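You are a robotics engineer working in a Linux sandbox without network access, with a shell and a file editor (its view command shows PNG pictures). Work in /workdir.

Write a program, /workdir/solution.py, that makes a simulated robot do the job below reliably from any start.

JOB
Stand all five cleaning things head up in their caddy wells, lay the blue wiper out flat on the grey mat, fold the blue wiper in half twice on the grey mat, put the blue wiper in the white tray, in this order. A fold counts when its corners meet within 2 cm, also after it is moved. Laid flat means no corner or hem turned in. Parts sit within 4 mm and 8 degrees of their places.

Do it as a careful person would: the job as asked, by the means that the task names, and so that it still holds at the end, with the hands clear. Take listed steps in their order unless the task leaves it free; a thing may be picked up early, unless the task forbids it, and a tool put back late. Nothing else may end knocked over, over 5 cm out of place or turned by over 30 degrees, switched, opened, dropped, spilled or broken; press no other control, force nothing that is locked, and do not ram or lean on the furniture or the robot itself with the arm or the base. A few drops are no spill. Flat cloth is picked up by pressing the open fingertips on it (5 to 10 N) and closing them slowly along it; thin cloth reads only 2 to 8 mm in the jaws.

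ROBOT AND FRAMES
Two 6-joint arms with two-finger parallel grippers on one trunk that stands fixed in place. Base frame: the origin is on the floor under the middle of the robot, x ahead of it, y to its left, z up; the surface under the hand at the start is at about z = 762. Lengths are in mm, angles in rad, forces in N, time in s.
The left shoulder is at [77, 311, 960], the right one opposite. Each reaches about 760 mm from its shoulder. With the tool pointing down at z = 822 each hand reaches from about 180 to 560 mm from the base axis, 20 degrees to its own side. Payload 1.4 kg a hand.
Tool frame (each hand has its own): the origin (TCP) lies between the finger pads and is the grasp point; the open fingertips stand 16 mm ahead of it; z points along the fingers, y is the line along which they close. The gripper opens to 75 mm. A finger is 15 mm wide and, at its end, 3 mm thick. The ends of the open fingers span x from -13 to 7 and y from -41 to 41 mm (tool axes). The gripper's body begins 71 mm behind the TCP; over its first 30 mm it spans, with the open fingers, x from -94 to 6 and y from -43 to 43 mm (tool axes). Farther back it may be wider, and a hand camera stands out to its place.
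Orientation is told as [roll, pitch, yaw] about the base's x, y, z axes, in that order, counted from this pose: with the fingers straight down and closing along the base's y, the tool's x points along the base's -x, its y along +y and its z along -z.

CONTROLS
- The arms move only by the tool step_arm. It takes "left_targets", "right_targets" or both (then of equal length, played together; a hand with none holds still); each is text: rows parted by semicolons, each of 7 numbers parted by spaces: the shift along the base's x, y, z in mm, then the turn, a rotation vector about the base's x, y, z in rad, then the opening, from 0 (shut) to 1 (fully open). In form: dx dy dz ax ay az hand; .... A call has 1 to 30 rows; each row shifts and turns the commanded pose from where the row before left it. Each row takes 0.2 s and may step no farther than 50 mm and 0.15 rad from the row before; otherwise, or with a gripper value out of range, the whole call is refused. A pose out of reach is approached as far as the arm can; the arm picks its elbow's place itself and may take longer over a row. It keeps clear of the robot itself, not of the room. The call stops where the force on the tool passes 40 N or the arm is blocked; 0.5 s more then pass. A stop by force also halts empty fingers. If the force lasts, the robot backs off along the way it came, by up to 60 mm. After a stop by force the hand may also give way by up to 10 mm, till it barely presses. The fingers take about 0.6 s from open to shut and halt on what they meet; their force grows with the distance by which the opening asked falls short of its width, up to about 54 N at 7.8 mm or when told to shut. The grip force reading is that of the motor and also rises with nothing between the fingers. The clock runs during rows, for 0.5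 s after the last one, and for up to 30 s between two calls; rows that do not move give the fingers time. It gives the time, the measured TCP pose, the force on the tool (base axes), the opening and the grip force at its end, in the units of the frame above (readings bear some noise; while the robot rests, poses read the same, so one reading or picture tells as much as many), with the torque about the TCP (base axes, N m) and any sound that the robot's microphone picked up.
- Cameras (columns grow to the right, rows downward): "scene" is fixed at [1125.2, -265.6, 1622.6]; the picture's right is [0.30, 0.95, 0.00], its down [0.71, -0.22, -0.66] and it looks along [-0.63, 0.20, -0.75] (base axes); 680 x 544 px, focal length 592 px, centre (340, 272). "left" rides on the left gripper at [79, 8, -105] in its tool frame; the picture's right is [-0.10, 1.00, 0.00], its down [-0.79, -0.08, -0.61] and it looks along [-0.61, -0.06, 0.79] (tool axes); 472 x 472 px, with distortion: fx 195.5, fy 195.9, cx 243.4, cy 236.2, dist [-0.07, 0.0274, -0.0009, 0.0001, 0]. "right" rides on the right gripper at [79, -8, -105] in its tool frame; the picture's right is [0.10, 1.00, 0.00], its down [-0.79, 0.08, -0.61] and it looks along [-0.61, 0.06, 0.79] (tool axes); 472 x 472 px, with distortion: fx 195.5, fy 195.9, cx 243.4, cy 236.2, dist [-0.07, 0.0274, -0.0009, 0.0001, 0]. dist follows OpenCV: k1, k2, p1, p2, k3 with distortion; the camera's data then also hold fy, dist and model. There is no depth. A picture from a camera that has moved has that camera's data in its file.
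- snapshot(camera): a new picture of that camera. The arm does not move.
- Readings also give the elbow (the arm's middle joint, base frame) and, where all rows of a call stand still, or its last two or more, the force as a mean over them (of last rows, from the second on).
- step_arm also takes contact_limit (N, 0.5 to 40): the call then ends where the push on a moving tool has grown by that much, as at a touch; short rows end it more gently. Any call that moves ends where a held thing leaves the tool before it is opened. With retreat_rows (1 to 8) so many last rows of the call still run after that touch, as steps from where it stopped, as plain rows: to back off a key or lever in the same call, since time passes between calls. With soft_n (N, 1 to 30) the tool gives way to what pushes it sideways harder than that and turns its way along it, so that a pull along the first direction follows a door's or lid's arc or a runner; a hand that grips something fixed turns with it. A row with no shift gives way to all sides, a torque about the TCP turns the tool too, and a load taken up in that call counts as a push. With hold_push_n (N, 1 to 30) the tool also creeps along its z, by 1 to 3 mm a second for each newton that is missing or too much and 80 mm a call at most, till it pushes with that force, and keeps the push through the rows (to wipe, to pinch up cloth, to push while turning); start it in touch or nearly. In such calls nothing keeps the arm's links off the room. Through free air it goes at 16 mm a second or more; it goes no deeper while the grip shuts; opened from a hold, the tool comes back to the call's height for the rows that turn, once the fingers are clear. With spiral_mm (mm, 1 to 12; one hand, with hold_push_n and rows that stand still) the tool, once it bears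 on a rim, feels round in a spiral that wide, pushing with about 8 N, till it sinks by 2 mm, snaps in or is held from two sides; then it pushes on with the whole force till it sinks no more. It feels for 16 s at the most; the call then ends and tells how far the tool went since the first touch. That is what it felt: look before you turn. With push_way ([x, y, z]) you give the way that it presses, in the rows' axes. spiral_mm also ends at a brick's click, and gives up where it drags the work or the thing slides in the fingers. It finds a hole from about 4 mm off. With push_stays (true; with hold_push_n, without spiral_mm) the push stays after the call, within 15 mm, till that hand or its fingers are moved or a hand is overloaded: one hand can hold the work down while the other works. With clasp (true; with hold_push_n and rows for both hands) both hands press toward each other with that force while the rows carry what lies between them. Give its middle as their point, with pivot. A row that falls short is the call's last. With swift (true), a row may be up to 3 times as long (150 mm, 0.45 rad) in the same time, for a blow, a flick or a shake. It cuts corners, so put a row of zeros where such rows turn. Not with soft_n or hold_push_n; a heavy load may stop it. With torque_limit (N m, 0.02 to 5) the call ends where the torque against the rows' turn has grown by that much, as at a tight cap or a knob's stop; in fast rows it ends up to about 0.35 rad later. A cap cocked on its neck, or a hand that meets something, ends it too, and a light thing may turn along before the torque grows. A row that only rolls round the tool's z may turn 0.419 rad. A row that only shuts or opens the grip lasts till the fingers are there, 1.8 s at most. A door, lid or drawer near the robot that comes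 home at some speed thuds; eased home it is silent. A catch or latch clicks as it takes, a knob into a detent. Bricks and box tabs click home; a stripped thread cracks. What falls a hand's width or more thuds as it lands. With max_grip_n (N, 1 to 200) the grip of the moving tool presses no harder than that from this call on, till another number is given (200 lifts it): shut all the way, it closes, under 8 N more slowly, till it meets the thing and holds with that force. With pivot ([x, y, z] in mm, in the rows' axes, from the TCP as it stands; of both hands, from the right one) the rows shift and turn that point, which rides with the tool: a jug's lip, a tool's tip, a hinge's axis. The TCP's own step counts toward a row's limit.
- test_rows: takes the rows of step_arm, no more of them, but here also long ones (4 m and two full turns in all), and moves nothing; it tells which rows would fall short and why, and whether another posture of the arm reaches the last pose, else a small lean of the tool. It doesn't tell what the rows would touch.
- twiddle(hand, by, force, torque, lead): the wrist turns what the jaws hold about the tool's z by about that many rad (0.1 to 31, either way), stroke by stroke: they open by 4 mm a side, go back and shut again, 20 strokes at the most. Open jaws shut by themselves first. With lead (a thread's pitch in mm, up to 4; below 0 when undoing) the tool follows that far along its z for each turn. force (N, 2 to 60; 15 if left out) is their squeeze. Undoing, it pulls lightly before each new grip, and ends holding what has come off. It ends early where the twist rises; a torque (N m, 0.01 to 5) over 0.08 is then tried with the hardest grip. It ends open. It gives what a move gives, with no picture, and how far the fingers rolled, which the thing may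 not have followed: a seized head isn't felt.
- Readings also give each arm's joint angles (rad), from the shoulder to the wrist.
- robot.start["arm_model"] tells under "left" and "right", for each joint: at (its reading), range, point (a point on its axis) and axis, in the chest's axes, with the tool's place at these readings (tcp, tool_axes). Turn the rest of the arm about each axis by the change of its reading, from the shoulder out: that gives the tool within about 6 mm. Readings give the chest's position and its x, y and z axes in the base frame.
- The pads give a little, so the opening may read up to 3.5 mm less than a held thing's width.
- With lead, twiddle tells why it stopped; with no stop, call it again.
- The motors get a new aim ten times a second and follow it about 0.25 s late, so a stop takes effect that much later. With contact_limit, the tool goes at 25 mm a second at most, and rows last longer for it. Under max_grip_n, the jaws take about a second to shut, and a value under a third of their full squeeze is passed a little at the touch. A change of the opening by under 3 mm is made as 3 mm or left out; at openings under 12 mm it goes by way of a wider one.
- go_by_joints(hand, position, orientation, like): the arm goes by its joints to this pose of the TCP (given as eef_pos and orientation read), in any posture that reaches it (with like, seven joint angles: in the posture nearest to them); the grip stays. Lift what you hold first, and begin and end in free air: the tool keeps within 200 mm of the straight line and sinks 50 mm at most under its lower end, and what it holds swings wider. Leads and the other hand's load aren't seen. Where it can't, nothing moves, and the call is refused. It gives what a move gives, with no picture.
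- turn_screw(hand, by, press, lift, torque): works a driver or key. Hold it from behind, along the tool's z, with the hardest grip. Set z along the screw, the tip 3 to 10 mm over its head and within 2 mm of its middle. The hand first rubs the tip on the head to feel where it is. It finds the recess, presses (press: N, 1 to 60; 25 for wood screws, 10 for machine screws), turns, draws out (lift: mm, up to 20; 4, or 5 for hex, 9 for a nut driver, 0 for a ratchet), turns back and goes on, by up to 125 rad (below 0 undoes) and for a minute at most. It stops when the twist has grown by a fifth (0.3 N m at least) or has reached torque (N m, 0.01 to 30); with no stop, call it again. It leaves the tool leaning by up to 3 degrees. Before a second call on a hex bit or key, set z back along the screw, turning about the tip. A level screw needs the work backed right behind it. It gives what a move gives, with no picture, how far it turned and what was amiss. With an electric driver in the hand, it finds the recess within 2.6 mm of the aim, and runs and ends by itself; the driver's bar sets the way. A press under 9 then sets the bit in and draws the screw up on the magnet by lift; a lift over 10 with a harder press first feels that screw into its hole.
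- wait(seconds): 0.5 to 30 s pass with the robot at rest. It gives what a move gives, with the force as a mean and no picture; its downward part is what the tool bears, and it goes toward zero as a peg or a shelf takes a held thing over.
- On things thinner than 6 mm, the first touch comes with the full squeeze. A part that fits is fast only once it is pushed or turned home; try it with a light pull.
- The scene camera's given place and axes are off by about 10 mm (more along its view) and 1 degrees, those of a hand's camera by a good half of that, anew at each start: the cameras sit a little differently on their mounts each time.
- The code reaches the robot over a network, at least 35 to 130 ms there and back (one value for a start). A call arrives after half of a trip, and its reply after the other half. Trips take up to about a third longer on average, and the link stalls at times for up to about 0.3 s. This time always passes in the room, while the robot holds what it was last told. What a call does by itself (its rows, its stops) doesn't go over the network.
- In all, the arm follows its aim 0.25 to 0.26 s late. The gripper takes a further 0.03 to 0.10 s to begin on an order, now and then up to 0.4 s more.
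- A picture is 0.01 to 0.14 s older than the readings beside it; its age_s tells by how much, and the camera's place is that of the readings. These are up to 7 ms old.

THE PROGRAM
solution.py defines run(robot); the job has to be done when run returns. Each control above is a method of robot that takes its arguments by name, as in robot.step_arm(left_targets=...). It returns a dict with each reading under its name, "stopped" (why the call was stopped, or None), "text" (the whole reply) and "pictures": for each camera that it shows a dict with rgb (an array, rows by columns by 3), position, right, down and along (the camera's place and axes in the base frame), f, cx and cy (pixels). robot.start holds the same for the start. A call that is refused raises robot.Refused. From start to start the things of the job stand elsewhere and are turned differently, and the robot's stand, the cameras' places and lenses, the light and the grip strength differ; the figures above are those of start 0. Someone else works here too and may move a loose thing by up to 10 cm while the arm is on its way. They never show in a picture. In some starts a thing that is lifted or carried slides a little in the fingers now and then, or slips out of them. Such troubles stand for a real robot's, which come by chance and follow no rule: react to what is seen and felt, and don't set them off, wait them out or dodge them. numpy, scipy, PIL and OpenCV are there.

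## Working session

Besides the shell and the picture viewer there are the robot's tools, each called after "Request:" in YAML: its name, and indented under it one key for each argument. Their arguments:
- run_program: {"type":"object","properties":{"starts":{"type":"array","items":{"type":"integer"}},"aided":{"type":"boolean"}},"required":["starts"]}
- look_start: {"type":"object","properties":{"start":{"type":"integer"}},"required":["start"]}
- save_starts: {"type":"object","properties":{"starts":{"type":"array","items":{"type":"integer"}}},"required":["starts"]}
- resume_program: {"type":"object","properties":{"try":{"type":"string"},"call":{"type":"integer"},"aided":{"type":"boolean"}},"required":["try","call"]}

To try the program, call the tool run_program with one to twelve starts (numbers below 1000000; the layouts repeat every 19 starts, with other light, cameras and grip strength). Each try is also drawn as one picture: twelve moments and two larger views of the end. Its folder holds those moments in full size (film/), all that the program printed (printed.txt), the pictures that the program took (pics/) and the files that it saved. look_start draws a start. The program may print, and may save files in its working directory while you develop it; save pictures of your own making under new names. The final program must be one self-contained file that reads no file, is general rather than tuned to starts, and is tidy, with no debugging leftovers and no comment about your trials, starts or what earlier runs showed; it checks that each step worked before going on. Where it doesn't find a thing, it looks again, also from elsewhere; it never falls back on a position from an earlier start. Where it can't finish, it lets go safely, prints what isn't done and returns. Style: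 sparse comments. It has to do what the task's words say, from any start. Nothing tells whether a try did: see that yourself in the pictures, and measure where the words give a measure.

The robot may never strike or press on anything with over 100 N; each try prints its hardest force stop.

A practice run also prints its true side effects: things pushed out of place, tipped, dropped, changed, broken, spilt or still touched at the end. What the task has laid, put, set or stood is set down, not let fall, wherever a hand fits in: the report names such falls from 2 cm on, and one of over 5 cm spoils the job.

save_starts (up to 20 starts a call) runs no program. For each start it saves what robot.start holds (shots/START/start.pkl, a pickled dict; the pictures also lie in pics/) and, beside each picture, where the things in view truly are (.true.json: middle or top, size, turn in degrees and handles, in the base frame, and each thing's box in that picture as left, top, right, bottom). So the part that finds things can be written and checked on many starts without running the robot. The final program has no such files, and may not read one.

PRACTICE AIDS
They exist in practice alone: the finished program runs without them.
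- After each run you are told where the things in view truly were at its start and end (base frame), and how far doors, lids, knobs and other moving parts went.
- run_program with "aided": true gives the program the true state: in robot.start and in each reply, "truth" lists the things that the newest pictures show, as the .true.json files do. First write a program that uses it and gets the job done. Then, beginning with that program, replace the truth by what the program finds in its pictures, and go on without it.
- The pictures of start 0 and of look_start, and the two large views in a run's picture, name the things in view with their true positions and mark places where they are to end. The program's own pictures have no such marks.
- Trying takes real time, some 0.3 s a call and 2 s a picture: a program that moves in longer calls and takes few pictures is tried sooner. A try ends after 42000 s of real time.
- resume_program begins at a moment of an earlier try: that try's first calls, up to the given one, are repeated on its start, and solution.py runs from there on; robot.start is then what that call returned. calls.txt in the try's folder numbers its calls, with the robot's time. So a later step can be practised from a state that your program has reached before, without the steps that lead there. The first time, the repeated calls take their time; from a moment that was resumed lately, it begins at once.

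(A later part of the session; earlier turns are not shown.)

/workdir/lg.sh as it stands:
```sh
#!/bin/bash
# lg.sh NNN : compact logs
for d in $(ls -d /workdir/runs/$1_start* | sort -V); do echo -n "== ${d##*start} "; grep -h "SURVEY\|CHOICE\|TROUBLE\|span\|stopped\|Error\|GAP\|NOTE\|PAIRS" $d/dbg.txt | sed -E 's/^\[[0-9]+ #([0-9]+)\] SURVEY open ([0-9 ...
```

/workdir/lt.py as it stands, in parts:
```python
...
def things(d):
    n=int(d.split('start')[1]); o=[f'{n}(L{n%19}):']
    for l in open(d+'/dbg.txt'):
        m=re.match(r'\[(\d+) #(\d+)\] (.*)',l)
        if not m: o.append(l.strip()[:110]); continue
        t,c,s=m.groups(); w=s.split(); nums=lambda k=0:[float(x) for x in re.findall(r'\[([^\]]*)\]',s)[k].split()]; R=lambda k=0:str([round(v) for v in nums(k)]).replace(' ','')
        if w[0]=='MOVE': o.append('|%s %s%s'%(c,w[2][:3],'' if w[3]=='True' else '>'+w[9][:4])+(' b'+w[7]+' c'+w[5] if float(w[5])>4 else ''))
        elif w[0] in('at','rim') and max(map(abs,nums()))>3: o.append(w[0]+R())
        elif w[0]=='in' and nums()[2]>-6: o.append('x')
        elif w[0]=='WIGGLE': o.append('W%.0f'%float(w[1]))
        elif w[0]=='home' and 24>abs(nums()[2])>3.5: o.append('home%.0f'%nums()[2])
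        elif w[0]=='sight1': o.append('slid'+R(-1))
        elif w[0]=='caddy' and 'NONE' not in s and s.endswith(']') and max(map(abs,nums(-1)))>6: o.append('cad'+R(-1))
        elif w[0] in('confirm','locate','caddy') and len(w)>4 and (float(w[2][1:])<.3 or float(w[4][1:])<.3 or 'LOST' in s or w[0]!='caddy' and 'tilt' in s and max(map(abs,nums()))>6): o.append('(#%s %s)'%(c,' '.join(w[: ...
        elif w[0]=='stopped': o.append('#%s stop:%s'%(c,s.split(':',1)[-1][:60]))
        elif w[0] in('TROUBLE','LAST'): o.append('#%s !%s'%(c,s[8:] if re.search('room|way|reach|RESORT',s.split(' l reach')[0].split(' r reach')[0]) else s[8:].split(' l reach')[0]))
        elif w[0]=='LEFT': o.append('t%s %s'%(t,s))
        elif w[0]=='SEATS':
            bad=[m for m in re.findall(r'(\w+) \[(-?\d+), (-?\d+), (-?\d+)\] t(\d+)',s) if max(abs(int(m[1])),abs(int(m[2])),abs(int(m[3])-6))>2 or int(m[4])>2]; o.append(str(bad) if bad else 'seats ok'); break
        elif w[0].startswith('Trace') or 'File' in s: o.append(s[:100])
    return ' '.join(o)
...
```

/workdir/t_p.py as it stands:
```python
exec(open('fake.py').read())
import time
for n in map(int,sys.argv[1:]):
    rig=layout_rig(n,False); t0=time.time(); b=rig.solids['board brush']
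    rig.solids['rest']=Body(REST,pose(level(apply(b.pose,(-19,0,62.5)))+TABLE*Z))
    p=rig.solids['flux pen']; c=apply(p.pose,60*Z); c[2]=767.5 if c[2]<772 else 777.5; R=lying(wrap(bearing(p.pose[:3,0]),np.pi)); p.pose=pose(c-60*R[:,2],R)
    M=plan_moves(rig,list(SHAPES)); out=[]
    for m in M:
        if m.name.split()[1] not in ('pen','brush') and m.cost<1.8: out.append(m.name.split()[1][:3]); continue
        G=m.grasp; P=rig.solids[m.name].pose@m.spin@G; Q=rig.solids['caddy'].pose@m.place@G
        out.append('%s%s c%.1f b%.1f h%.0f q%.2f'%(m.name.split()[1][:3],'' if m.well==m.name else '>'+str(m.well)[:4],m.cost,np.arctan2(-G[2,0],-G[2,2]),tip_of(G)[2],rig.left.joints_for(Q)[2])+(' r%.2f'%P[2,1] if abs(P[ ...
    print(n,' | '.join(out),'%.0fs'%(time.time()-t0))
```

```bash
cd /workdir && cat src/sheet.py src/cloth.py
```

```text
def crossing(first, second):
    """Where two level lines, each a point and a direction, meet."""
    (p, u), (q, v) = first, second
    sine = np.cross(u, v)[2]
    return p + u * np.cross(q - p, v)[2] / (sine if abs(sine) > 1e-3 else 1e-3)


def line_through(points):
    ux, uy, x, y = cv2.fitLine(np.float32(points[:, :2]), cv2.DIST_HUBER, 2.0, 0.01, 0.01).ravel()
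    return vec(x, y, MAT_TOP), vec(ux, uy, 0)


Corner = namedtuple("Corner", "index point inward angle")


class Sheet:
    """The wiper's outline as seen from above, pieced together from pictures."""

    CELL = 2.0
    GRID = np.stack(np.meshgrid(np.arange(140, 900, CELL), np.arange(-720, 520, CELL), [MAT_TOP], indexing="ij"), -1)[:, :, 0]

    def __init__(self, view, solids=(), z=MAT_TOP):
        self.z = z
        self.blue = view.evidence(self.GRID + (z + 1.5 - MAT_TOP) * Z, "wiper")[0]
        for solid in solids:
            self.blue[solid.gap(self.GRID + 5 * Z) < 5] = 0
        self.trace()

    def refine(self, view, centre, radius=90):
        """Takes a part of the outline from a closer picture; what stands up is cut back by both pictures."""
        near = np.linalg.norm((self.GRID - centre)[..., :2], axis=-1) < radius
        blue, shown = view.evidence(self.GRID[near] + (self.z + 1.5 - MAT_TOP) * Z, "wiper")
        if shown[self.blue[near] > 0.5].any() and blue[shown & (self.blue[near] > 0.5)].mean() < 0.4:
            raise Trouble("the blue wiper isn't where it was seen")
        self.blue[near] = np.where(shown, np.minimum(blue, ndimage.maximum_filter(self.blue, 9)[near]), self.blue[near])
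        self.trace()

    def trace(self):
        mask = cv2.morphologyEx(np.uint8(self.blue > 0.55), cv2.MORPH_OPEN, np.ones((2, 2), np.uint8), anchor=(0, 0))
        mask = np.roll(mask, (1, 1), (0, 1))
        contour = max(cv2.findContours(mask, cv2.RETR_EXTERNAL, cv2.CHAIN_APPROX_NONE)[0], key=cv2.contourArea, default=None)
        if contour is None or cv2.contourArea(contour) * self.CELL ** 2 < 4000:
            raise Trouble("the blue wiper isn't in sight")
        ring = ndimage.gaussian_filter1d(self.GRID[contour[:, 0, 1], contour[:, 0, 0]], 1.0, axis=0, mode="wrap")
        twice = np.cross(ring, np.roll(ring, -1, 0))[:, 2].sum()
        ring = np.concatenate([ring, ring[:1]])[::1 if twice > 0 else -1]
        run = np.r_[0, np.cumsum(np.linalg.norm(np.diff(ring, axis=0), axis=1))]
        self.ring = np.stack([np.interp(np.arange(0, run[-1], self.CELL), run, ring[:, k]) for k in range(3)], 1)
        self.area = abs(twice) / 2 + run[-1] * self.CELL / 2
        self.box = np.c_[cv2.boxPoints(cv2.minAreaRect(np.float32(self.ring[:, :2]))), np.full(4, MAT_TOP)]
        self.middle = self.box.mean(0)
        self.corners = self.find_corners()

    def stretch(self, first, last):
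        return self.ring[np.arange(first, first + (last - first) % len(self.ring) + 1) % len(self.ring)]

    def find_corners(self):
        before, after = (unit(np.roll(self.ring, k, 0) - self.ring) for k in (12, -12))
        angles = np.arctan2(np.cross(after, before)[:, 2], (after * before).sum(1)) % (2 * np.pi)
        corners = []
        for k in np.flatnonzero((angles == ndimage.minimum_filter1d(angles, 21, mode="wrap")) & (angles < 2.5)):
            point = crossing(line_through(self.stretch(k - 14, k - 3)), line_through(self.stretch(k + 3, k + 14)))
            corners.append(Corner(k, point if norm(point - self.ring[k]) < 7 else self.ring[k], unit(before[k] + after[k]), angles[k]))
        return corners

    def corner_near(self, point):
        return min(self.corners, key=lambda corner: norm(corner.point - point) + 15 * corner.angle)

    def edge_point(self, point, out):
        """The outermost place of the outline on a line through the point."""
        aside = np.abs(np.cross(self.ring - point, out)[:, 2])
        reach = ((self.ring - point) @ out)[aside < max(6, aside.min() + 1)]
        return point + out * np.median(reach[reach > reach.max() - 8])

    def quad(self):
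        """The corners at which the outline's sides would meet: near right, far right, far left, near left."""
        corners = self.box[np.argsort([bearing(corner - self.middle) for corner in self.box])]
        for reach in (40, 20):
            lines = []
            for a, b in zip(corners, np.roll(corners, -1, 0)):
                along, across = (self.ring - a) @ (b - a) / norm(b - a) ** 2, np.cross(self.ring - a, unit(b - a))[:, 2]
                side = self.ring[(np.abs(along - 0.5) < 0.42) & (np.abs(across) < reach)]
                lines.append(line_through(side) if len(side) > 20 else (a, unit(b - a)))
            corners = np.array([crossing(lines[k - 1], lines[k]) for k in range(4)])
        return corners

    def misfit(self, length, width):
        """By how many mm the outline departs from a rectangle: in its sides' lengths, in their course, and at each corner."""
        corners = self.quad()
        ends = np.roll(corners, -1, 0)
        sides = np.linalg.norm(ends - corners, axis=1)
        size = min(np.abs(sides - np.tile(pair, 2)).max() for pair in ((length, width), (width, length)))
        gaps = np.linalg.norm(self.ring[:, None] - corners, axis=2)
        strays = np.abs([np.cross(self.ring - a, unit(b - a))[:, 2] for a, b in zip(corners, ends)]).min(0)
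        return float(size), float(strays[gaps.min(1) > 30].max()), gaps.min(0)
SIDE = 294.0
# The fingertips close along `out`; with a share of 1 only the finger on that side travels.
# They stop pressing down when the gap has shrunk to `rest`.
Pinch = namedtuple("Pinch", "point out width share force tilt rest", defaults=(0.0, 8.5, 0.0, 0.0))


def upright(yaw):
    return tool_pose((0, 0, 0), yaw)


def yaw_of(T):
    return bearing(level(T[:3, 1])) - np.pi / 2


class Wiper:
    """Handles the blue wiper and lays it out flat."""

    def __init__(self, rig):
        self.rig, self.left, self.right = rig, rig.left, rig.right
        self.mat = rig.mat.pose[:3, 3]
        self.sideways = {arm: -arm.sign * np.pi / 2 for arm in (self.right, self.left)}
        self.sheet, self.holds, self.doubled = None, {}, False
        self.random, self.doubt = np.random.default_rng(0), 0

    def survey(self, z=MAT_TOP):
        self.rig.park()
        STATE["tag"] = "survey"  #DBG
        self.sheet = Sheet(self.rig.look("scene"), [body for name, body in self.rig.solids.items() if name != "tray"], z)
        report(self)  #DBG
        return self.sheet

    def stances(self, arm, pinch, facing):
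        """Ways for this hand to make the pinch, best first: cost and the poses above, at and after it."""
        found = []
        yaws = bearing(pinch.out) + vec(-1, 1) * np.pi / 2
        for yaw in yaws if facing is None else yaws[np.cos(yaws - facing) > 0]:
            for lean in (0, 0.1, -0.1, 0.2, -0.2, 0.3, -0.3, 0.4, -0.4, 0.5, 0.6, 0.7):
                T = at_tip(pinch.point, rot(pinch.tilt * np.cross(Z, pinch.out)) @ tool_pose((0, 0, 0), yaw, lean, yaw)[:3, :3])
                poses = np.array([shifted(T, 65 * Z), T, shifted(T, -pinch.out * pinch.share * pinch.width / 2)])
                if arm.reaches(poses, 0.08).all() and arm.reaches(arm.pushing(T, -pinch.force * Z), 0) and room(arm.balls(poses, pinch.width), self.rig.solids.values()).min() > 8:
                    found.append((abs(lean) + 0.1 * abs(arm.joints_for(T)[5]), poses))
        return sorted(found, key=lambda stance: stance[0])

    def choose(self, pinches, yaws=None):
        options = [[(cost, arm, poses) for cost, poses in self.stances(arm, pinch, (yaws or {}).get(arm))] for arm, pinch in pinches.items()]
        holding = [arm.balls([arm.aim]) for arm in self.holds if arm not in pinches]
        for choice in sorted(itertools.product(*options), key=lambda choice: sum(option[0] for option in choice)):
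            balls = [arm.balls(poses, 45) for _, arm, poses in choice] + holding
            if len(balls) == 1 or apart(*balls).min() > 15:
                return {arm: poses for _, arm, poses in choice}
        return None

    def approach(self, aim, arms, yaws):
        """Brings the hands over the places that aim(sheet) names, and corrects these by a look from there."""
        rig, wanted = self.rig, lambda: {arm: pinch for arm, pinch in aim(self.sheet).items() if arm in arms}
        for arm in rig.arms.values():
            if arm not in arms and arm not in self.holds:
                rig.park(arm)
        pinches = wanted()
        poses = self.choose(pinches, yaws)
        for _ in range(3):
            if not poses:
                raise Trouble("the hands can't get at the blue wiper")
            for arm, pinch in pinches.items():
                rig.travel(arm, poses[arm][0], pinch.width / 75)
            STATE["tag"] = "hover"  #DBG
            for arm, pinch in pinches.items():
                self.sheet.refine(rig.learn(arm), pinch.point)
            planned, pinches = pinches, wanted()
            log("refined", [pinches[arm].point - planned[arm].point for arm in pinches])  #DBG
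            poses = self.choose(pinches, {arm: yaw_of(poses[arm][1]) for arm in poses})
            if poses and all(norm(pinches[arm].point - planned[arm].point) < 25 for arm in pinches):
                return pinches, poses
        raise Trouble("the blue wiper isn't where it was seen")

    def take(self, aim, yaws=None):
        arms = list(aim(self.sheet))
        for harder in range(3):
            pinches, poses = self.approach(aim, arms, yaws)
            self.pinch({arm: pinch._replace(force=pinch.force + harder) for arm, pinch in pinches.items()}, poses)
            arms = [arm for arm in arms if arm.gap < 0.5]
            if not arms:
                return
            for arm in arms:
                del self.holds[arm]
        raise Trouble("the fingers don't get hold of the blue wiper")

    def lower(self, goals, height=12):
        """Comes down to just over the poses; gives how far each hand has to aim aside to get there."""
        above = {arm: shifted(goal, height * Z) for arm, goal in goals.items()}
        self.rig.move(above, 20)
        self.rig.settle(above, 2.0, 2)
        return {arm: level(tip_of(arm.aim) - tip_of(above[arm])) for arm in goals}

    def gather(self, pinches, poses):
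        """Presses the fingertips on the cloth and closes them along it, so that it rises between them."""
        rig, lags = self.rig, self.lower({arm: poses[arm][1] for arm in poses})
        count = max(5 if pinch.rest else 7 for pinch in pinches.values())
        # Rows without any shift would wait for the fingers.
        pushes = {arm: [shifted(arm.pushing(T, -pinch.force * Z), lags[arm] - k % 2 * 0.2 * Z)
                        for k, T in enumerate([poses[arm][1], *between(*poses[arm][1:], count)])] for arm, pinch in pinches.items()}
        rig.move({arm: [shifted(poses[arm][1], lags[arm]), pushes[arm][0]] for arm in poses}, 8)
        STATE["tag"] = "pressed"; [(rig.look(arm.side), log("pressed", arm.side, arm.tip - pinches[arm].point, arm.force)) for arm in poses]  #DBG
        for rows in (count, 4, 2):
            closing = {arm: np.linspace(arm.opening, pinches[arm].rest / 75, rows + 1)[1:] for arm in poses}
            if rig.play({arm: path[-rows:] for arm, path in pushes.items()}, closing):
                break
        eased = {arm: shifted(poses[arm][2], lags[arm] + 7 * Z) for arm in poses if pinches[arm].rest}
        if eased:
            STATE["tag"] = "tent"; [rig.look(arm.side) for arm in poses]  #DBG
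            rig.move(eased, 10)

    def pinch(self, pinches, poses):
        self.gather(pinches, poses)
        self.holds.update({arm: (pinches[arm], poses[arm][2]) for arm in poses})
        self.rig.grip({arm: 0.0 for arm in poses}, 3 if any(arm.opening for arm in poses) else 1)
        self.rig.move({arm: shifted(poses[arm][2], 25 * Z) for arm in poses}, 12)
        STATE["tag"] = "lifted"; [(self.rig.look(arm.side), log("lifted", arm.side, "GAP", arm.gap)) for arm in poses]  #DBG

    def check_holds(self):
        if any(arm.gap < 0.5 for arm in self.holds):
            raise Trouble("the fingers don't hold the blue wiper")

    def route(self, goals, speed=20, square=False, starts=None):
        return {arm: leaned(arm, path, square) for arm, path in self.rig.plan(goals, speed, starts).items()}

    def carry(self, goals, speed=20, square=False):
        paths = self.route(goals, speed, square)
        if not self.rig.allows(paths, -4):
            raise Trouble("there is no room to carry the blue wiper")
        for _ in range(3):
            finished = self.rig.play(paths)
            self.check_holds()
            if finished:
                return
            if max(norm(arm.force) for arm in paths) > 25:
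                break
            done = sum(np.linalg.norm(tip_of(path) - arm.tip, axis=1) for arm, path in paths.items()).argmin()
            paths = {arm: path[done:] for arm, path in paths.items()}
        raise Trouble("the arms were stopped with the blue wiper")

    def first_allowed(self, options, square=False, margin=10):
        """The first of these lists of poses that the arms can follow."""
        for goals in options:
            if self.rig.allows(self.route(goals, 45, square, {arm: poses[0] for arm, poses in goals.items()}), margin):
                return goals
        raise Trouble("there is no room to lay the blue wiper down")

    def unpinch(self):
        """Opens the fingers along the surface, which draws the pleat between them flat again."""
        rig, paths, openings = self.rig, {}, {}
        for arm in self.holds:
            pinch, taken = self.holds[arm]
            out = unit(level(arm.aim[:3, :3] @ taken[:3, :3].T @ pinch.out))
            down = shifted(arm.aim, (pinch.point[2] - tip_of(arm.aim)[2]) * Z)
            paths[arm] = [arm.pushing(shifted(down, out * pinch.share * pinch.width * k / 16), -4 * Z) for k in (0, 0, *range(9))]
            openings[arm] = np.r_[0, 0, np.linspace(0, pinch.width / 75, 9)]
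        rig.play(paths, openings)
        STATE["tag"] = "opened"; [rig.look(arm.side) for arm in paths]  #DBG
        self.withdraw(*paths)

    def withdraw(self, *arms):
        openings = {arm: np.maximum(arm.opening, (0, 0, 0.3, 0.6)) for arm in arms}
        self.rig.play({arm: leaned(arm, between(arm.aim, shifted(arm.aim, 60 * Z), 4)) for arm in arms}, openings)
        for arm in arms:
            del self.holds[arm]

    def let_go(self):
        """Leaves the wiper to one hand, which lays it down over the mat."""
        rig, arms = self.rig, sorted(self.holds, key=lambda arm: (arm.gap > 0.5, -arm.sign))
        for arm in arms:
            if arm is arms[-1] and arm.gap > 0.5 and arm.tip[2] > MAT_TOP + 40:
                spots = (vec(0, -30, max(arm.tip[2] - MAT_TOP, 200)), vec(-20, 60, 60), vec(-30, 130, 12))
                rig.play(self.route({arm: [at_tip(self.place() + spot * vec(1, arm.sign, 1), upright(0)) for spot in spots]}, 25))
            rig.grip({arm: 0.5}, 3)
< truncated lines 271-354 >
...E tip", (tip - self.right.tip).round(), "miss %.0f" % miss, (own_corners(rig) - tip).round().astype(int).tolist())  #DBG
        middle, length, way = self.section(views, tip + 48 * Z)
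        edge = middle - (length / 2 - 20) * heading(way)
        way = np.clip(way, -1.7, -0.6)
        rig.travel(arm, facing(edge, way, 70))
        rig.settle({arm: facing(edge, way, 70)}, 3, 1)
        rig.move({arm: shifted(arm.aim, 70 * heading(way))}, 14)
        rig.look(arm.side)  #DBG
        rig.grip({arm: 0.0}, 6)
        rig.look(arm.side); log("NOTE caught", arm.gap, (own_corners(rig) - arm.tip).round().astype(int).tolist() if rig.look("scene") else "")  #DBG
        if arm.gap > 0.5:
            self.holds[arm] = None
        return arm in self.holds

    def lay(self, way, yaws, square, aside=(0, 0)):
        """Hangs the wiper taut between the hands and draws it down on the mat, going ahead (1) or back (-1)."""
        def poses(spots, span):
            splays = [np.interp(spot[2] - MAT_TOP, (40, 250), (0, 0.25)) for spot in spots]
            return {arm: [at_tip(spot + arm.sign * span / 2 * Y, rot(-arm.sign * splay * X) @ upright(yaws[arm])[:3, :3])
                          for spot, splay in zip(spots, splays)] for arm in yaws}

        span, middle = norm(self.left.tip - self.right.tip), vec(400, self.mat[1] - 15, MAT_TOP)
        rises = (poses([middle + vec(dx, 0, z), middle + 320 * Z], span) for z in (200, 120) for dx in (0, 50, -50))
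        rise = self.first_allowed(({arm: [arm.aim, shifted(arm.aim, 50 * Z), *path] for arm, path in rise.items()} for rise in rises), square, 0)
        self.carry(rise, 25, square)
        span = self.tighten(square)
        STATE["tag"] = "hang"; self.rig.look("scene")  #DBG
        shifts = ((0, 0), (15, 0), (-15, 0), (0, -15), (30, 0), (-30, 0), (-15, -25), (15, -25), (0, -50))
        steps = lambda drag: ((SIDE + drag, SIDE + 2), (SIDE + drag - 70, SIDE - 26), (drag - 10, 45), (drag - 45, 20), (0, 6))
        lays = self.first_allowed((poses([self.place(dx, dy) + vec(*aside, 0) + vec(way * (SIDE / 2 - 10 - back), 0, z) for back, z in steps(drag)], span)
                                   for drag in (100, 80, 60) for dx, dy in shifts), square, 5)
        self.carry(lays, 20, square)
        STATE["tag"] = "down"; self.rig.look("scene")  #DBG

    def place(self, dx=0, dy=0):
        """Where on the mat the wiper is to lie: within easy reach, and away from the caddy."""
        caddy = self.rig.solids["caddy"]
        crowded = caddy.gap(self.mat + np.outer(np.linspace(-150, 150, 7), X) + vec(0, SIDE / 2, 10)).min() < 110
        return self.mat + vec(np.clip(430 - self.mat[0], -15, 15) + dx, (-28 if crowded else np.clip(-self.mat[1], -12, 12)) + dy, 0)

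    def pair(self, first, second):
        """Pinches at two points that close along the line between them."""
        right, left = sorted((first, second), key=lambda point: point[1])
        share = np.clip((norm(left - right) - 165) / 45, 0, 1)
        return {self.right: Pinch(right, unit(right - left), 45, share), self.left: Pinch(left, unit(left - right), 45, share)}

    def at_hem(self, sheet, first, second):
        """Pinches on the edge between two corners, which follow each other counter-clockwise."""
        first, second = (sheet.corner_near(point).point for point in (first, second))
        along = unit(second - first)
        edges = [sheet.edge_point(point, np.cross(along, Z)) for point in (first + 31 * along, second - 31 * along)]
        return self.pair(*(edge + 11 * np.cross(Z, along) for edge in edges))

    def hems(self):
        """Pairs of corners that may be the ends of a clean hem, the likeliest first."""
        sheet, found = self.sheet, []
        for a, b in itertools.permutations(sheet.corners, 2):
            along, edge = b.point - a.point, sheet.stretch(a.index, b.index)
            bulge = np.cross(edge - a.point, unit(along))[:, 2]
            if 230 < norm(along) < SIDE + 30 and len(edge) * sheet.CELL < 1.5 * norm(along) and abs(unit(along)[1]) > 0.4:
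                cost = (abs(norm(along) - SIDE) / 40 + np.abs(np.r_[bulge[:30], bulge[-30:]]).max() / 15 + np.ptp(bulge) / 70
                        + sum(max(0, abs(corner.angle - 1.55) - 0.15) for corner in (a, b)) * 2 + 0.1 * (along[1] < 0))
                if self.doubled:
                    # The crease lies nearest, and a true corner has trailed farthest.
                    cost += (sheet.ring[:, 0].max() - max(a.point[0], b.point[0])) / 40 + 0.8 * (along[0] > 30) + 3 * (along[1] < 0)
                found.append((cost, a.point, b.point))
        return sorted(found, key=lambda hem: hem[0])

    def on_mat(self, margin=0):
        return (np.abs(apply(inv(self.rig.mat.pose), self.sheet.ring)[:, :2]) < MAT_HALF - margin).all()

    def nearer_first(self, point):
        return sorted(self.rig.arms.values(), key=lambda arm: -arm.sign * point[1])

    def examine(self, corners):
        """Improves the outline round these corners by a close look at each."""
        rig = self.rig
        for corner in sorted(corners, key=lambda corner: -corner[0]):
            arm = self.nearer_first(corner)[0]
            far = corner[0] > self.sheet.middle[0]
            goals = (leaned(arm, at_tip(corner + vec(-20 if far else 75, 0, z), upright(0)))[0] for z in (60, 100, 140))
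            goal = next((goal for goal in goals if room(arm.balls([goal], 75), rig.solids.values()).min() > 12), None)
            if goal is not None:
                if apart(arm.balls([goal], 75), rig.other(arm).balls([rig.other(arm).aim])).min() < 60:
                    rig.park(rig.other(arm))
                rig.travel(arm, goal, 1.0)
                STATE["tag"] = "examine"  #DBG
                self.sheet.refine(rig.learn(arm), corner, 130)

    def stance(self, pinch, arms):
        return next(((arm, stances[0][1]) for arm in arms if (stances := self.stances(arm, pinch, None))), (None, None))

    def iron(self, corner, out, reach):
        """Pins the cloth with one finger, sweeps a turned-up corner outward with the other and presses it down."""
        rig, width, tilt = self.rig, min(75, reach - 6), 0.15
        pinch = Pinch(corner - (reach - width / 2 - 9) * out, out, width, 1 + 18 / width, 4, -tilt)
        arm, poses = self.stance(pinch, self.nearer_first(corner))
        if not arm:
            return
        _, end, begin = poses
        rig.park(rig.other(arm))
        rig.travel(arm, leaned(arm, shifted(begin, 65 * Z))[0], 0.0)
        STATE["tag"] = "hover"; rig.look(arm.side)  #DBG
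        lag = self.lower({arm: begin}, 25)[arm]
        swept = shifted(end, width / 2 * tilt * Z)
        flat = at_tip(tip_of(end), rot((tilt + 0.03) * np.cross(Z, out)) @ end[:3, :3])
        pushes = [arm.pushing(T, -pinch.force * Z) for T in [begin, begin, *between(begin, swept, 8), *between(swept, flat, 3), flat, flat]]
        path = np.array([shifted(T, lag) for T in [*between(shifted(begin, 25 * Z), begin, 3), *pushes]])
        rig.play({arm: leaned(arm, path, True, 0.02)}, {arm: np.r_[[0] * 4, np.linspace(0, 1, 9), [1] * 5] * width / 75})
        STATE["tag"] = "opened"; rig.look(arm.side); log("ironed", arm.tip - tip_of(flat), arm.force)  #DBG
        rig.play(self.route({arm: shifted(arm.aim, 65 * Z)}, 15))

    def flaws(self):
        """How far the spread wiper is from flat: in size, along its hems, and at each corner as seen from two sides."""
        blunt = self.sheet.misfit(SIDE, SIDE)[2]
        self.examine(self.sheet.quad())
        size, stray, closer = self.sheet.misfit(SIDE, SIDE)
        log("NOTE flaws", round(size), round(stray), blunt.round(), closer.round(), "true", miss_of(self))  #DBG
        return size, stray, np.sort([blunt, closer], 0)

    def across(self, sheet, share):
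        """Pinches on the left and right hems, this share of the way from the near corners to the far ones."""
        corners, pinches = sheet.quad(), {}
        for arm, near, far in ((self.right, *corners[:2]), (self.left, *corners[:1:-1])):
            along = unit(far - near)
            out = arm.sign * np.cross(Z, along)
            pinches[arm] = Pinch(sheet.edge_point(near + share * (far - near), out) - 12 * out, along, 42)
        return pinches

    def abreast(self, yaws, spots, span, tilt=0.7, lean=0.3):
        """Poses with the hands to the left and right of these spots, tilted ahead as they near the mat."""
        tilts = [np.interp(spot[2] - MAT_TOP, (30, 120), (tilt, 0)) for spot in spots]
        leans = {self.right: 0.3, self.left: lean} if yaws is self.sideways else dict.fromkeys(yaws, 0)
        return {arm: [at_tip(spot + arm.sign * span / 2 * Y, rot(-tilt * Y) @ tool_pose((0, 0, 0), yaw, leans[arm], yaw)[:3, :3])
                      for spot, tilt in zip(spots, tilts)] for arm, yaw in yaws.items()}

    def lay_doubled(self, yaws, drop, way=-1):
        """Draws the hanging wiper taut and lays it down doubled along the line between the hands, going ahead (1) or back (-1)."""
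        def lay(lean, drag, end):
            steps = ((drop + drag, drop + 7), (drop + drag - 80, drop - 21), (drag - 35, 40), (drag - 70, 20), (0, 8))
            spots = np.array([end + vec(-way * back, 0, z) for back, z in steps])
            if slanting:
                # A corner hangs beyond each hand: the left one is trailed out sideways, the right one is kept off the mat.
                spots += [(0, 20, 0), (0, 20, 0), (0, 20, 25), (0, -5, 15), (0, -40, 3)]
            paths = self.abreast(yaws, spots, span, 0.7 if way < 0 else -0.4, lean)
            paths[self.right] = [shifted(T, slanting * z * Z) for T, z in zip(paths[self.right], (0, 0, 25, 40, 52))]
            return {arm: [*path, shifted(path[-1], vec(10 * (way > 0), 45 * arm.sign, 7))] for arm, path in paths.items()}

        slanting, span = yaws is not self.sideways, self.tighten(False) + 5
        STATE["tag"] = "hang"; self.rig.look("scene")  #DBG
        x = max(self.mat[0] - 170, 315) if way < 0 else max(self.mat[0] - 120, 325, 295 + 0.6 * self.mat[1]) + drop
        end = vec(x, min(self.place()[1], self.mat[1] - np.clip(self.mat[1] / 2, -12, 42 if way < 0 else 28)), MAT_TOP)
        shifts = itertools.product((110, 95, 80, 60), (0, 15, 30, 50), (0, 15, -10, 30, -30, 55, -55) if way < 0 else (0, -10, 15, 30), (0.3, 0.05))
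        paths = self.first_allowed((lay(lean, drag, end + vec(-way * dx, dy, 0)) for drag, dx, dy, lean in shifts), False, 4)
        self.carry({arm: path[:-1] for arm, path in paths.items()}, 18)
        STATE["tag"] = "down"; self.rig.look("scene")  #DBG
        if slanting:
            self.rig.grip({self.right: 0.5}, 4)
        self.rig.play(self.route({arm: [arm.aim, path[-1]] for arm, path in paths.items()}, 8), {arm: max(0.2, arm.opening) for arm in paths})
        self.withdraw(*yaws)
        self.doubled = way < 0

    def lay_ridge(self, share, way=-1):
        self.take(lambda sheet: self.across(sheet, share), self.sideways)
        middle = level(self.left.tip + self.right.tip) / 2 + (MAT_TOP + share * SIDE + 10) * Z
        self.carry(self.abreast(self.sideways, [middle], norm(self.left.tip - self.right.tip)))
        self.lay_doubled(self.sideways, share * SIDE - 21, way)

    def lay_slanting(self):
        """Doubles the wiper along a line beside its diagonal, which leaves one whole hem bare."""
        rig, left, right = self.rig, self.left, self.right
        top, yaws = vec(440, -150, MAT_TOP + 480), {right: -1.2, left: -np.pi / 2}
        self.hang_up(top)
        for spin in (-0.5, 0.5, -1.3, 1.3):
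            self.carry({right: at_tip(top, upright(spin))}, 30)
            if self.catch():
                self.carry(self.abreast(yaws, [vec(440, self.mat[1] / 2 - 20, MAT_TOP + 290)], norm(left.tip - right.tip) - 20))
                return self.lay_doubled(yaws, 243)
            rig.play(self.route({left: shifted(left.aim, -110 * left.aim[:3, 2])}))
        raise Trouble("the left hand doesn't catch the blue wiper")

    def lay_square(self, limit):
        """Lays the wiper out by its best hem, if there is one that the hands can get at."""
        log("NOTE hems", [round(float(h[0]), 1) for h in self.hems()[:3]])  #DBG
        yaws = {self.right: 0.0, self.left: 0.0}
        for cost, first, second in self.hems():
            if cost < limit and self.choose(self.at_hem(self.sheet, first, second), yaws):
                judge(self, "hem", first, second)  #DBG
                self.take(lambda sheet: self.at_hem(sheet, first, second), yaws)
                self.doubled = False
                self.lay(np.sign(second[1] - first[1]), yaws, True)
                self.unpinch()
                return True
        return False

    def tidy(self):
        """Irons curled corners; tells whether the wiper then lies flat, and whether a corner stays turned in."""
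        for last in (False, True):
            size, stray, (least, most) = self.flaws()
            if last or most.max() < 8:
                break
            for corner, blunt in zip(self.sheet.quad(), most):
                if blunt >= 8:
                    self.iron(corner, unit(corner - self.sheet.middle), np.clip(2 * blunt + 15, 52, 81))
            self.survey()
        turned = least.max() > 8 or most.max() > 15
        return size < 13 and stray < 9 and not turned and self.on_mat(), turned

    def turn_over(self):
        """Brings the underside up, so that what was tucked under can be ironed."""
        self.lay_ridge(0.69)
        self.survey()
        corners = self.sheet.quad()
        self.examine(corners[1:3])
        for k, blunt in zip((1, 2), self.sheet.misfit(SIDE, 0.69 * SIDE)[2][1:3]):
            log("NOTE turned", k, round(blunt))  #DBG
            if blunt > 9:
                out = unit(unit(corners[k] - corners[k - 1]) + unit(corners[k] - corners[k + 1]))
                self.iron(corners[k], out, np.clip(2 * blunt + 15, 52, 81))
        self.survey()
        self.lay_square(6)

    def spread(self):
        lays = 0
        for _ in range(8):
            try:
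                sheet = self.survey()
                checkpoint(self.rig, "spread", doubled=self.doubled)  #DBG
                flat, turned = self.tidy() if max(sheet.misfit(SIDE, SIDE)[:2]) < 24 else (False, False)
                if flat:
                    return
                lays += 1
                if lays < 6 and turned and self.choose(self.across(self.sheet, 0.69), self.sideways):
                    self.turn_over()
                elif lays > 4 or sheet.area < (0.4 if self.doubled else 0.75) * SIDE ** 2 or not self.lay_square(2.6):
                    lays = 0
                    self.lay_slanting()
            except Trouble as trouble:
                log("TROUBLE", trouble, why())  #DBG
                self.doubled &= not self.holds
                self.let_go()
            self.doubt = 40
        self.survey()
        raise Trouble("the blue wiper could not be laid flat")
```

```bash
cd /workdir && cat src/folds.py; cat lg2.sh
```

```text
def tilted(tip, way, tilt, lean, gap=0):
    """Jaws across a level hem, tilted to point `way` and leaned along the hem, with the lower finger at this point."""
    yaw = bearing(way) - np.pi / 2
    T = at_tip(tip, rot(tilt * np.cross(way, Z)) @ tool_pose((0, 0, 0), yaw, lean, yaw)[:3, :3])
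    return shifted(T, gap / 2 * T[:3, 1])


class Folder(Wiper):
    """Folds the blue wiper and puts it away."""

    def check(self, length, width, z, what):
        size, stray, blunt = self.survey(z).misfit(length, width)
        pairs(self, what); log("NOTE misfit", round(size), round(stray), blunt.round(), self.on_mat()); checkpoint(self.rig, what.split()[1])  #DBG
        if size > 21 or stray > 16 or blunt.max() > 18 or not self.on_mat():
            raise Trouble(f"{what} came out askew")

    def fold_once(self):
        """Lifts the wiper by its middle line and lays it down with the hems toward the robot."""
        self.lay_ridge(0.5, 1)
        self.check(SIDE, SIDE / 2, MAT_TOP + 2, "the first fold")

    def slide_under(self, edge, way, lean):
        """Slides the right hand's lower finger under a raised hem and clamps the hem flat."""
        rig, arm = self.rig, self.right
        low = lambda run, z: tilted(edge + run * way + z * Z, way, 1.2, lean, 56)
        rig.travel(arm, low(-25, 50), 56 / 75)
        lag = self.lower({arm: low(-20, 0)})[arm]
        STATE["tag"] = "before"; rig.look("right")  #DBG
        for runs in ((-16, -10, 4), (16,), (20,)):
            rig.move({arm: [shifted(arm.pushing(low(run, 3), -1.5 * Z), lag) for run in runs]}, 6)
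            lag -= level(arm.tip - tip_of(low(runs[-1], 3)))
        STATE["tag"] = "under"; rig.look("right"); log("NOTE under", lean, arm.tip - tip_of(low(20, 3)), arm.force)  #DBG
        self.holds[arm] = None
        rig.play({arm: between(low(23, 3), tilted(edge + 28 * way + 22 * Z, way, 1.05, lean), 7)}, {arm: np.linspace(arm.opening, 0, 8)[1:]})
        rig.grip({arm: 0.0})
        STATE["tag"] = "shut"; rig.look("right"); log("NOTE clamp", arm.gap)  #DBG

    def fold_again(self):
        """Raises the right end of the strip in a ripple, takes it there and turns it over like a page."""
        rig, arm = self.rig, self.right
        near_right, far_right, far_left, near_left = self.sheet.quad()
        way = unit(far_left + near_left - far_right - near_right)
        along = np.cross(way, Z)
        goal = self.sheet.edge_point(near_left + 63 * along, way)
        edge_of = lambda sheet: sheet.edge_point(near_right + 63 * along, -way)

        def arc(edge, lean):
            span = norm(goal - edge)
            steps = ((50, 55, 0.8), (95, 90, 0.5), (150, 100, 0.2), (span - 87, 80, 0), (span - 42, 45, 0))
            return [tilted(edge + run * unit(goal - edge) + z * Z, way, tilt, lean) for run, z, tilt in steps]

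        def free(lean):
            lows = [tilted(edge_of(self.sheet) + run * way + 3 * Z, way, 1.2, lean, 56) for run in (-25, 20)]
            return rig.allows({arm: lows}, 3, gap=56) and rig.allows({arm: leaned(arm, arc(edge_of(self.sheet), lean))}, gap=45)

        lean = next(filter(free, (0.5, 0.65, 0.8, 0.35, 0.95)), None)
        if lean is None:
            raise Trouble("there is no room for the second fold")
        pinches, poses = self.approach(lambda sheet: {arm: Pinch(edge_of(sheet) + 12 * way, along, 70, force=9, rest=42)}, [arm], None)
        self.gather(pinches, poses)
        rig.move({arm: poses[arm][0]}, 12)
        edge = pinches[arm].point - 12 * way
        self.slide_under(edge, way, lean)
        self.carry({arm: arc(edge, lean)}, 15)
        STATE["tag"] = "arc"; rig.look("scene"); log("NOTE z axis", arm.pose[:3, 2] * 10, arm.tip - goal)  #DBG
        rig.play({arm: leaned(arm, between(arm.aim, shifted(arm.aim, 20 * way + 10 * Z), 4))}, {arm: np.linspace(0.15, 0.6, 4)})
        self.withdraw(arm)
        self.check(SIDE / 2, SIDE / 2, MAT_TOP + 4, "the second fold")

    def put_away(self):
        """Pinches all four layers beside their corners, which keeps these together, and trails the packet into the tray."""
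        rig, arm, tray = self.rig, self.right, self.rig.solids["tray"].pose
        near_right, far_right, far_left, near_left = self.sheet.quad()
        way = unit(far_right + far_left - near_right - near_left)
        along, floor = np.cross(Z, way), vec(*tray[:2, 3], TABLE + 4)
        at = lambda tip, way, lean: at_tip(tip, tool_pose((0, 0, 0), bearing(way), lean, bearing(way))[:3, :3])

        def lay(turn, nearer):
            way = heading(wrap(4 * bearing(tray[:3, 0])) / 4 + turn)
            end = floor + 35 * np.cross(Z, way) - (SIDE / 4 - 15 + nearer) * way
            return {arm: [arm.aim, *rise] + [at(end + back * way + z * Z, way, 0.3) for back, z in ((135, 185), (135, 135), (70, 100), (20, 45), (0, 10))]}

        pinch = lambda sheet, run, depth: {arm: Pinch(sheet.edge_point(near_left - run * along, -way) + depth * way + 3 * Z, along, 66, force=9, rest=38)}
        run = next((run for run in (58, 68) if self.choose(pinch(self.sheet, run - 6, 12), {arm: 0.0})), 78)
        for depth in (15, 21, 27):
            self.take(lambda sheet: pinch(sheet, run, depth), {arm: 0.0})
            if arm.gap > 4:
                break
            self.unpinch()
        else:
            raise Trouble("the fingers don't get all layers of the blue wiper")
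        rise = [at(arm.tip + run * way + z * Z, way, lean) for run, z, lean in ((15, 40, 0.2), (70, 160, 0.4))]
        self.carry(self.first_allowed((lay(turn, nearer) for nearer in (0, 8, 16) for turn in (0, -0.2, 0.2)), True, 2), 15, True)
        STATE["tag"] = "arc"; rig.look("scene")  #DBG
        self.unpinch()
        ring = self.survey(TABLE + 8).ring
        pairs(self, "tray"); log("NOTE in tray", apply(inv(tray), ring)[:, :2].min(0), apply(inv(tray), ring)[:, :2].max(0))  #DBG
        if np.abs(apply(inv(tray), ring)[:, :2]).max() > 118:
            raise Trouble("the blue wiper isn't in the tray")
#!/bin/bash
./lg.sh $1 | sed -E 's/tip \[[^]]*\] miss ([0-9]+) \[\[[^s]*section[^c]*caught ([0-9.]+) \[\[[^a-z]*/c\2 /g; s/ (r|l) reach [^|]*//g; s/\. +/ /g' | cut -c1-${2:-900}
```

```bash
cd /workdir && sed -n 168,262p src/cloth.py; cat lg.sh; sed -i "s/'' if m.well==m.name else '>'+str(m.well)\[:4\]/'' if m.home else '>up%.0f'%m.place[2,2]/; s/62.5/56/" t_p.py; sed -i "s/'>'+w\[9\]\[:4\]/'>'+w[10]/; s/elif w\[0\]=='WIGGLE'/elif w[0]=='stood': o.append('stood'+R())\n        elif w[0]=='WIGGLE'/" lt.py; python3 t_p.py 9 12 16 18
```

```text
    def let_go(self):
        """Leaves the wiper to one hand, which lays it down over the mat."""
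        rig, arms = self.rig, sorted(self.holds, key=lambda arm: (arm.gap > 0.5, -arm.sign))
        for arm in arms:
            if arm is arms[-1] and arm.gap > 0.5 and arm.tip[2] > MAT_TOP + 40:
                spots = (vec(0, -30, max(arm.tip[2] - MAT_TOP, 200)), vec(-20, 60, 60), vec(-30, 130, 12))
                rig.play(self.route({arm: [at_tip(self.place() + spot * vec(1, arm.sign, 1), upright(0)) for spot in spots]}, 25))
            rig.grip({arm: 0.5}, 3)
            rig.play(self.route({arm: shifted(arm.aim, vec(0, 30 * arm.sign, 50))}, 15))
            del self.holds[arm]
            rig.park(arm)

    def tighten(self, square, slack=14):
        """Moves the hands apart until the cloth between them is taut; gives their distance."""
        for _ in range(14):
            way = unit(level(self.left.tip - self.right.tip))
            self.carry({arm: shifted(arm.aim, way * arm.sign * 8) for arm in self.holds}, square=square)
            span = norm(self.left.tip - self.right.tip)
            if norm(tip_of(self.left.aim) - tip_of(self.right.aim)) - span > slack:
                break
        log("span %.0f" % span, self.left.force, self.right.force)  #DBG
        return span

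    @staticmethod
    def along_edge(sheet, corner, turn):
        """A pinch on the edge, a little way counter-clockwise from a corner."""
        along = unit(sheet.ring[(corner.index + 45) % len(sheet.ring)] - corner.point)
        inward = np.cross(Z, along)
        return Pinch(sheet.edge_point(corner.point + 75 * along, -inward) + (16 + 18 * abs(turn)) * inward, rot(turn * Z) @ -along, 54)

    def hang_up(self, top):
        """Lifts the wiper high with the right hand, by its edge, so that no corner is crushed."""
        arm = self.right
        tips = sorted(self.sheet.corners, key=lambda corner: 25 * corner.angle - corner.point[1] + self.random.normal(0, self.doubt))
        for tip, turn in itertools.product(tips, (0, -0.2, 0.2, -0.4, 0.4, -0.6, -0.8)):
            # The broad sides of the fingers face away from the heap, or they would clamp its folds.
            yaws = {arm: bearing(np.cross(Z, self.along_edge(self.sheet, tip, turn).out))}
            if all(self.choose({arm: self.along_edge(self.sheet, tip, turn + more)}, yaws) for more in (-0.12, 0.12)):
                break
        judge(self, "drag%.1f" % turn, tip.point)  #DBG
        self.take(lambda sheet: {arm: self.along_edge(sheet, sheet.corner_near(tip.point), turn)}, yaws)
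        halfway = at_tip((arm.tip + top) / 2 + 80 * Z, upright(wrap(yaw_of(arm.aim)) / 2))
        self.carry({arm: [shifted(arm.aim, 100 * Z), halfway, at_tip(top, upright(-0.5))]}, 30)

    def hanging(self, view, centre):
        """The hanging wiper's picture, cast on an upright plane through this point; and that plane's level axis."""
        across = unit(np.cross(centre - view.eye, Z))
        heights, runs = np.arange(MAT_TOP + 40, self.right.tip[2] - 90, 2.0), np.arange(-130, 131, 2.0)
        grid = level(centre) + heights[:, None, None] * Z + runs[:, None] * across
        labels, count = ndimage.label(view.evidence(grid, "wiper")[0] > 0.5)
        if not count:
            raise Trouble("the hanging wiper isn't in sight")
        return grid[labels == 1 + np.bincount(labels.ravel())[1:].argmax()], across

    def lowest(self, views, guess):
        """Where the views' rays through the wiper's lowest point meet, and by how much they miss."""
        rays = []
        for view in views:
            points = self.hanging(view, guess)[0]
            rays.append(unit(points[points[:, 2] < points[:, 2].min() + 5].mean(0) - view.eye))
        asides = [np.eye(3) - np.outer(ray, ray) for ray in rays]
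        tip = np.linalg.solve(sum(asides) + 0.003 * np.eye(3), sum(aside @ view.eye for aside, view in zip(asides, views)) + 0.003 * guess)
        return tip, max(norm(aside @ (tip - view.eye)) for aside, view in zip(asides, views))

    def section(self, views, point):
        """The middle, the length and the heading of the wiper's level section near this point."""
        axes, ends = [], []
        for view in views:
            points, across = self.hanging(view, point)
            runs = (points[np.abs(points[:, 2] - point[2]) < 4] - point) @ across
            if not len(runs):
                raise Trouble("the hanging wiper isn't in sight")
            axes.append(across[:2])
            ends.append((runs.min(), runs.max()))
        middle = np.linalg.lstsq(np.r_[axes, 0.2 * np.eye(2)], np.r_[np.mean(ends, 1), 0, 0], rcond=None)[0]
        widths = np.ptp(ends, axis=1)
        chords = [(length, way) for length in range(50, 101, 10) for way in np.arange(-2.7, 0.4, 0.1)]
        length, way = min(chords, key=lambda chord: norm(np.hypot(chord[0] * (axes @ heading(chord[1])[:2]), 22) - widths) + abs(chord[0] - 75) / 5)
        log("NOTE section", widths.round(), middle.round(), length, round(way, 1))  #DBG
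        return point + vec(*middle, 0), length, way

    def catch(self):
        """Takes the hanging wiper in the left hand, by its edge just above the lowest corner."""
        rig, arm, views, tip = self.rig, self.left, [], self.right.tip - 300 * Z
        facing = lambda point, way, back: at_tip(point - back * heading(way), tool_pose((0, 0, 0), way, 1.4, way)[:3, :3])
        STATE["tag"] = "air"  #DBG
        for way in (-1.7, -0.5, -1.1):
            rig.travel(arm, facing(tip + 60 * Z, way, 125), 1.0)
            rig.wait(0.5)
            views.append(rig.look(arm.side))
            tip, miss = self.lowest(views, tip)
        rig.look("scene"); log("NOTE tip", (tip - self.right.tip).round(), "miss %.0f" % miss, (own_corners(rig) - tip).round().astype(int).tolist())  #DBG
        middle, length, way = self.section(views, tip + 48 * Z)
        edge = middle - (length / 2 - 20) * heading(way)
        way = np.clip(way, -1.7, -0.6)
#!/bin/bash
# lg.sh NNN : compact logs
for d in $(ls -d /workdir/runs/$1_start* | sort -V); do echo -n "== ${d##*start} "; grep -h "SURVEY\|CHOICE\|TROUBLE\|span\|stopped\|Error\|GAP\|NOTE\|PAIRS" $d/dbg.txt | sed -E 's/^\[[0-9]+ #([0-9]+)\] SURVEY open ([0-9.]+) .*misfit (\[[^]]*\]).* D (\[[^]]*\]) z (\[[^]]*\]).*/|#\1 \2/; s/^\[[0-9]+ #[0-9]+\] //; s/span ([0-9]+).*/s\1/; s/CHOICE //; s/PAIRS //; s/ rel .*//; s/NOTE //; s/lifted (.)[a-z]+ GAP /\1/; s/stopped stopped in row.*held thing left.*/LEFT/; s/\. *\]/]/g; s/\[ +/[/g' | cut -c1-150 | tr '\n' ' '; echo; done
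9 bot | bru c2.2 b1.0 h86 q1.54 | pen c0.9 b1.1 h49 q1.37 | tub | dis 11s
12 dis | bot | bru>up1 c4.6 b1.1 h48 q2.38 | pen>up0 c5.4 b1.5 h66 q1.82 r-0.13 | tub 22s
16 bot | bru c2.7 b1.2 h56 q0.87 | pen c1.0 b1.1 h42 q1.49 | tub | dis 10s
18 bot | bru>up1 c5.4 b1.1 h56 q2.05 | pen>up0 c4.8 b1.5 h49 q1.27 r-0.38 | tub | dis 16s
```

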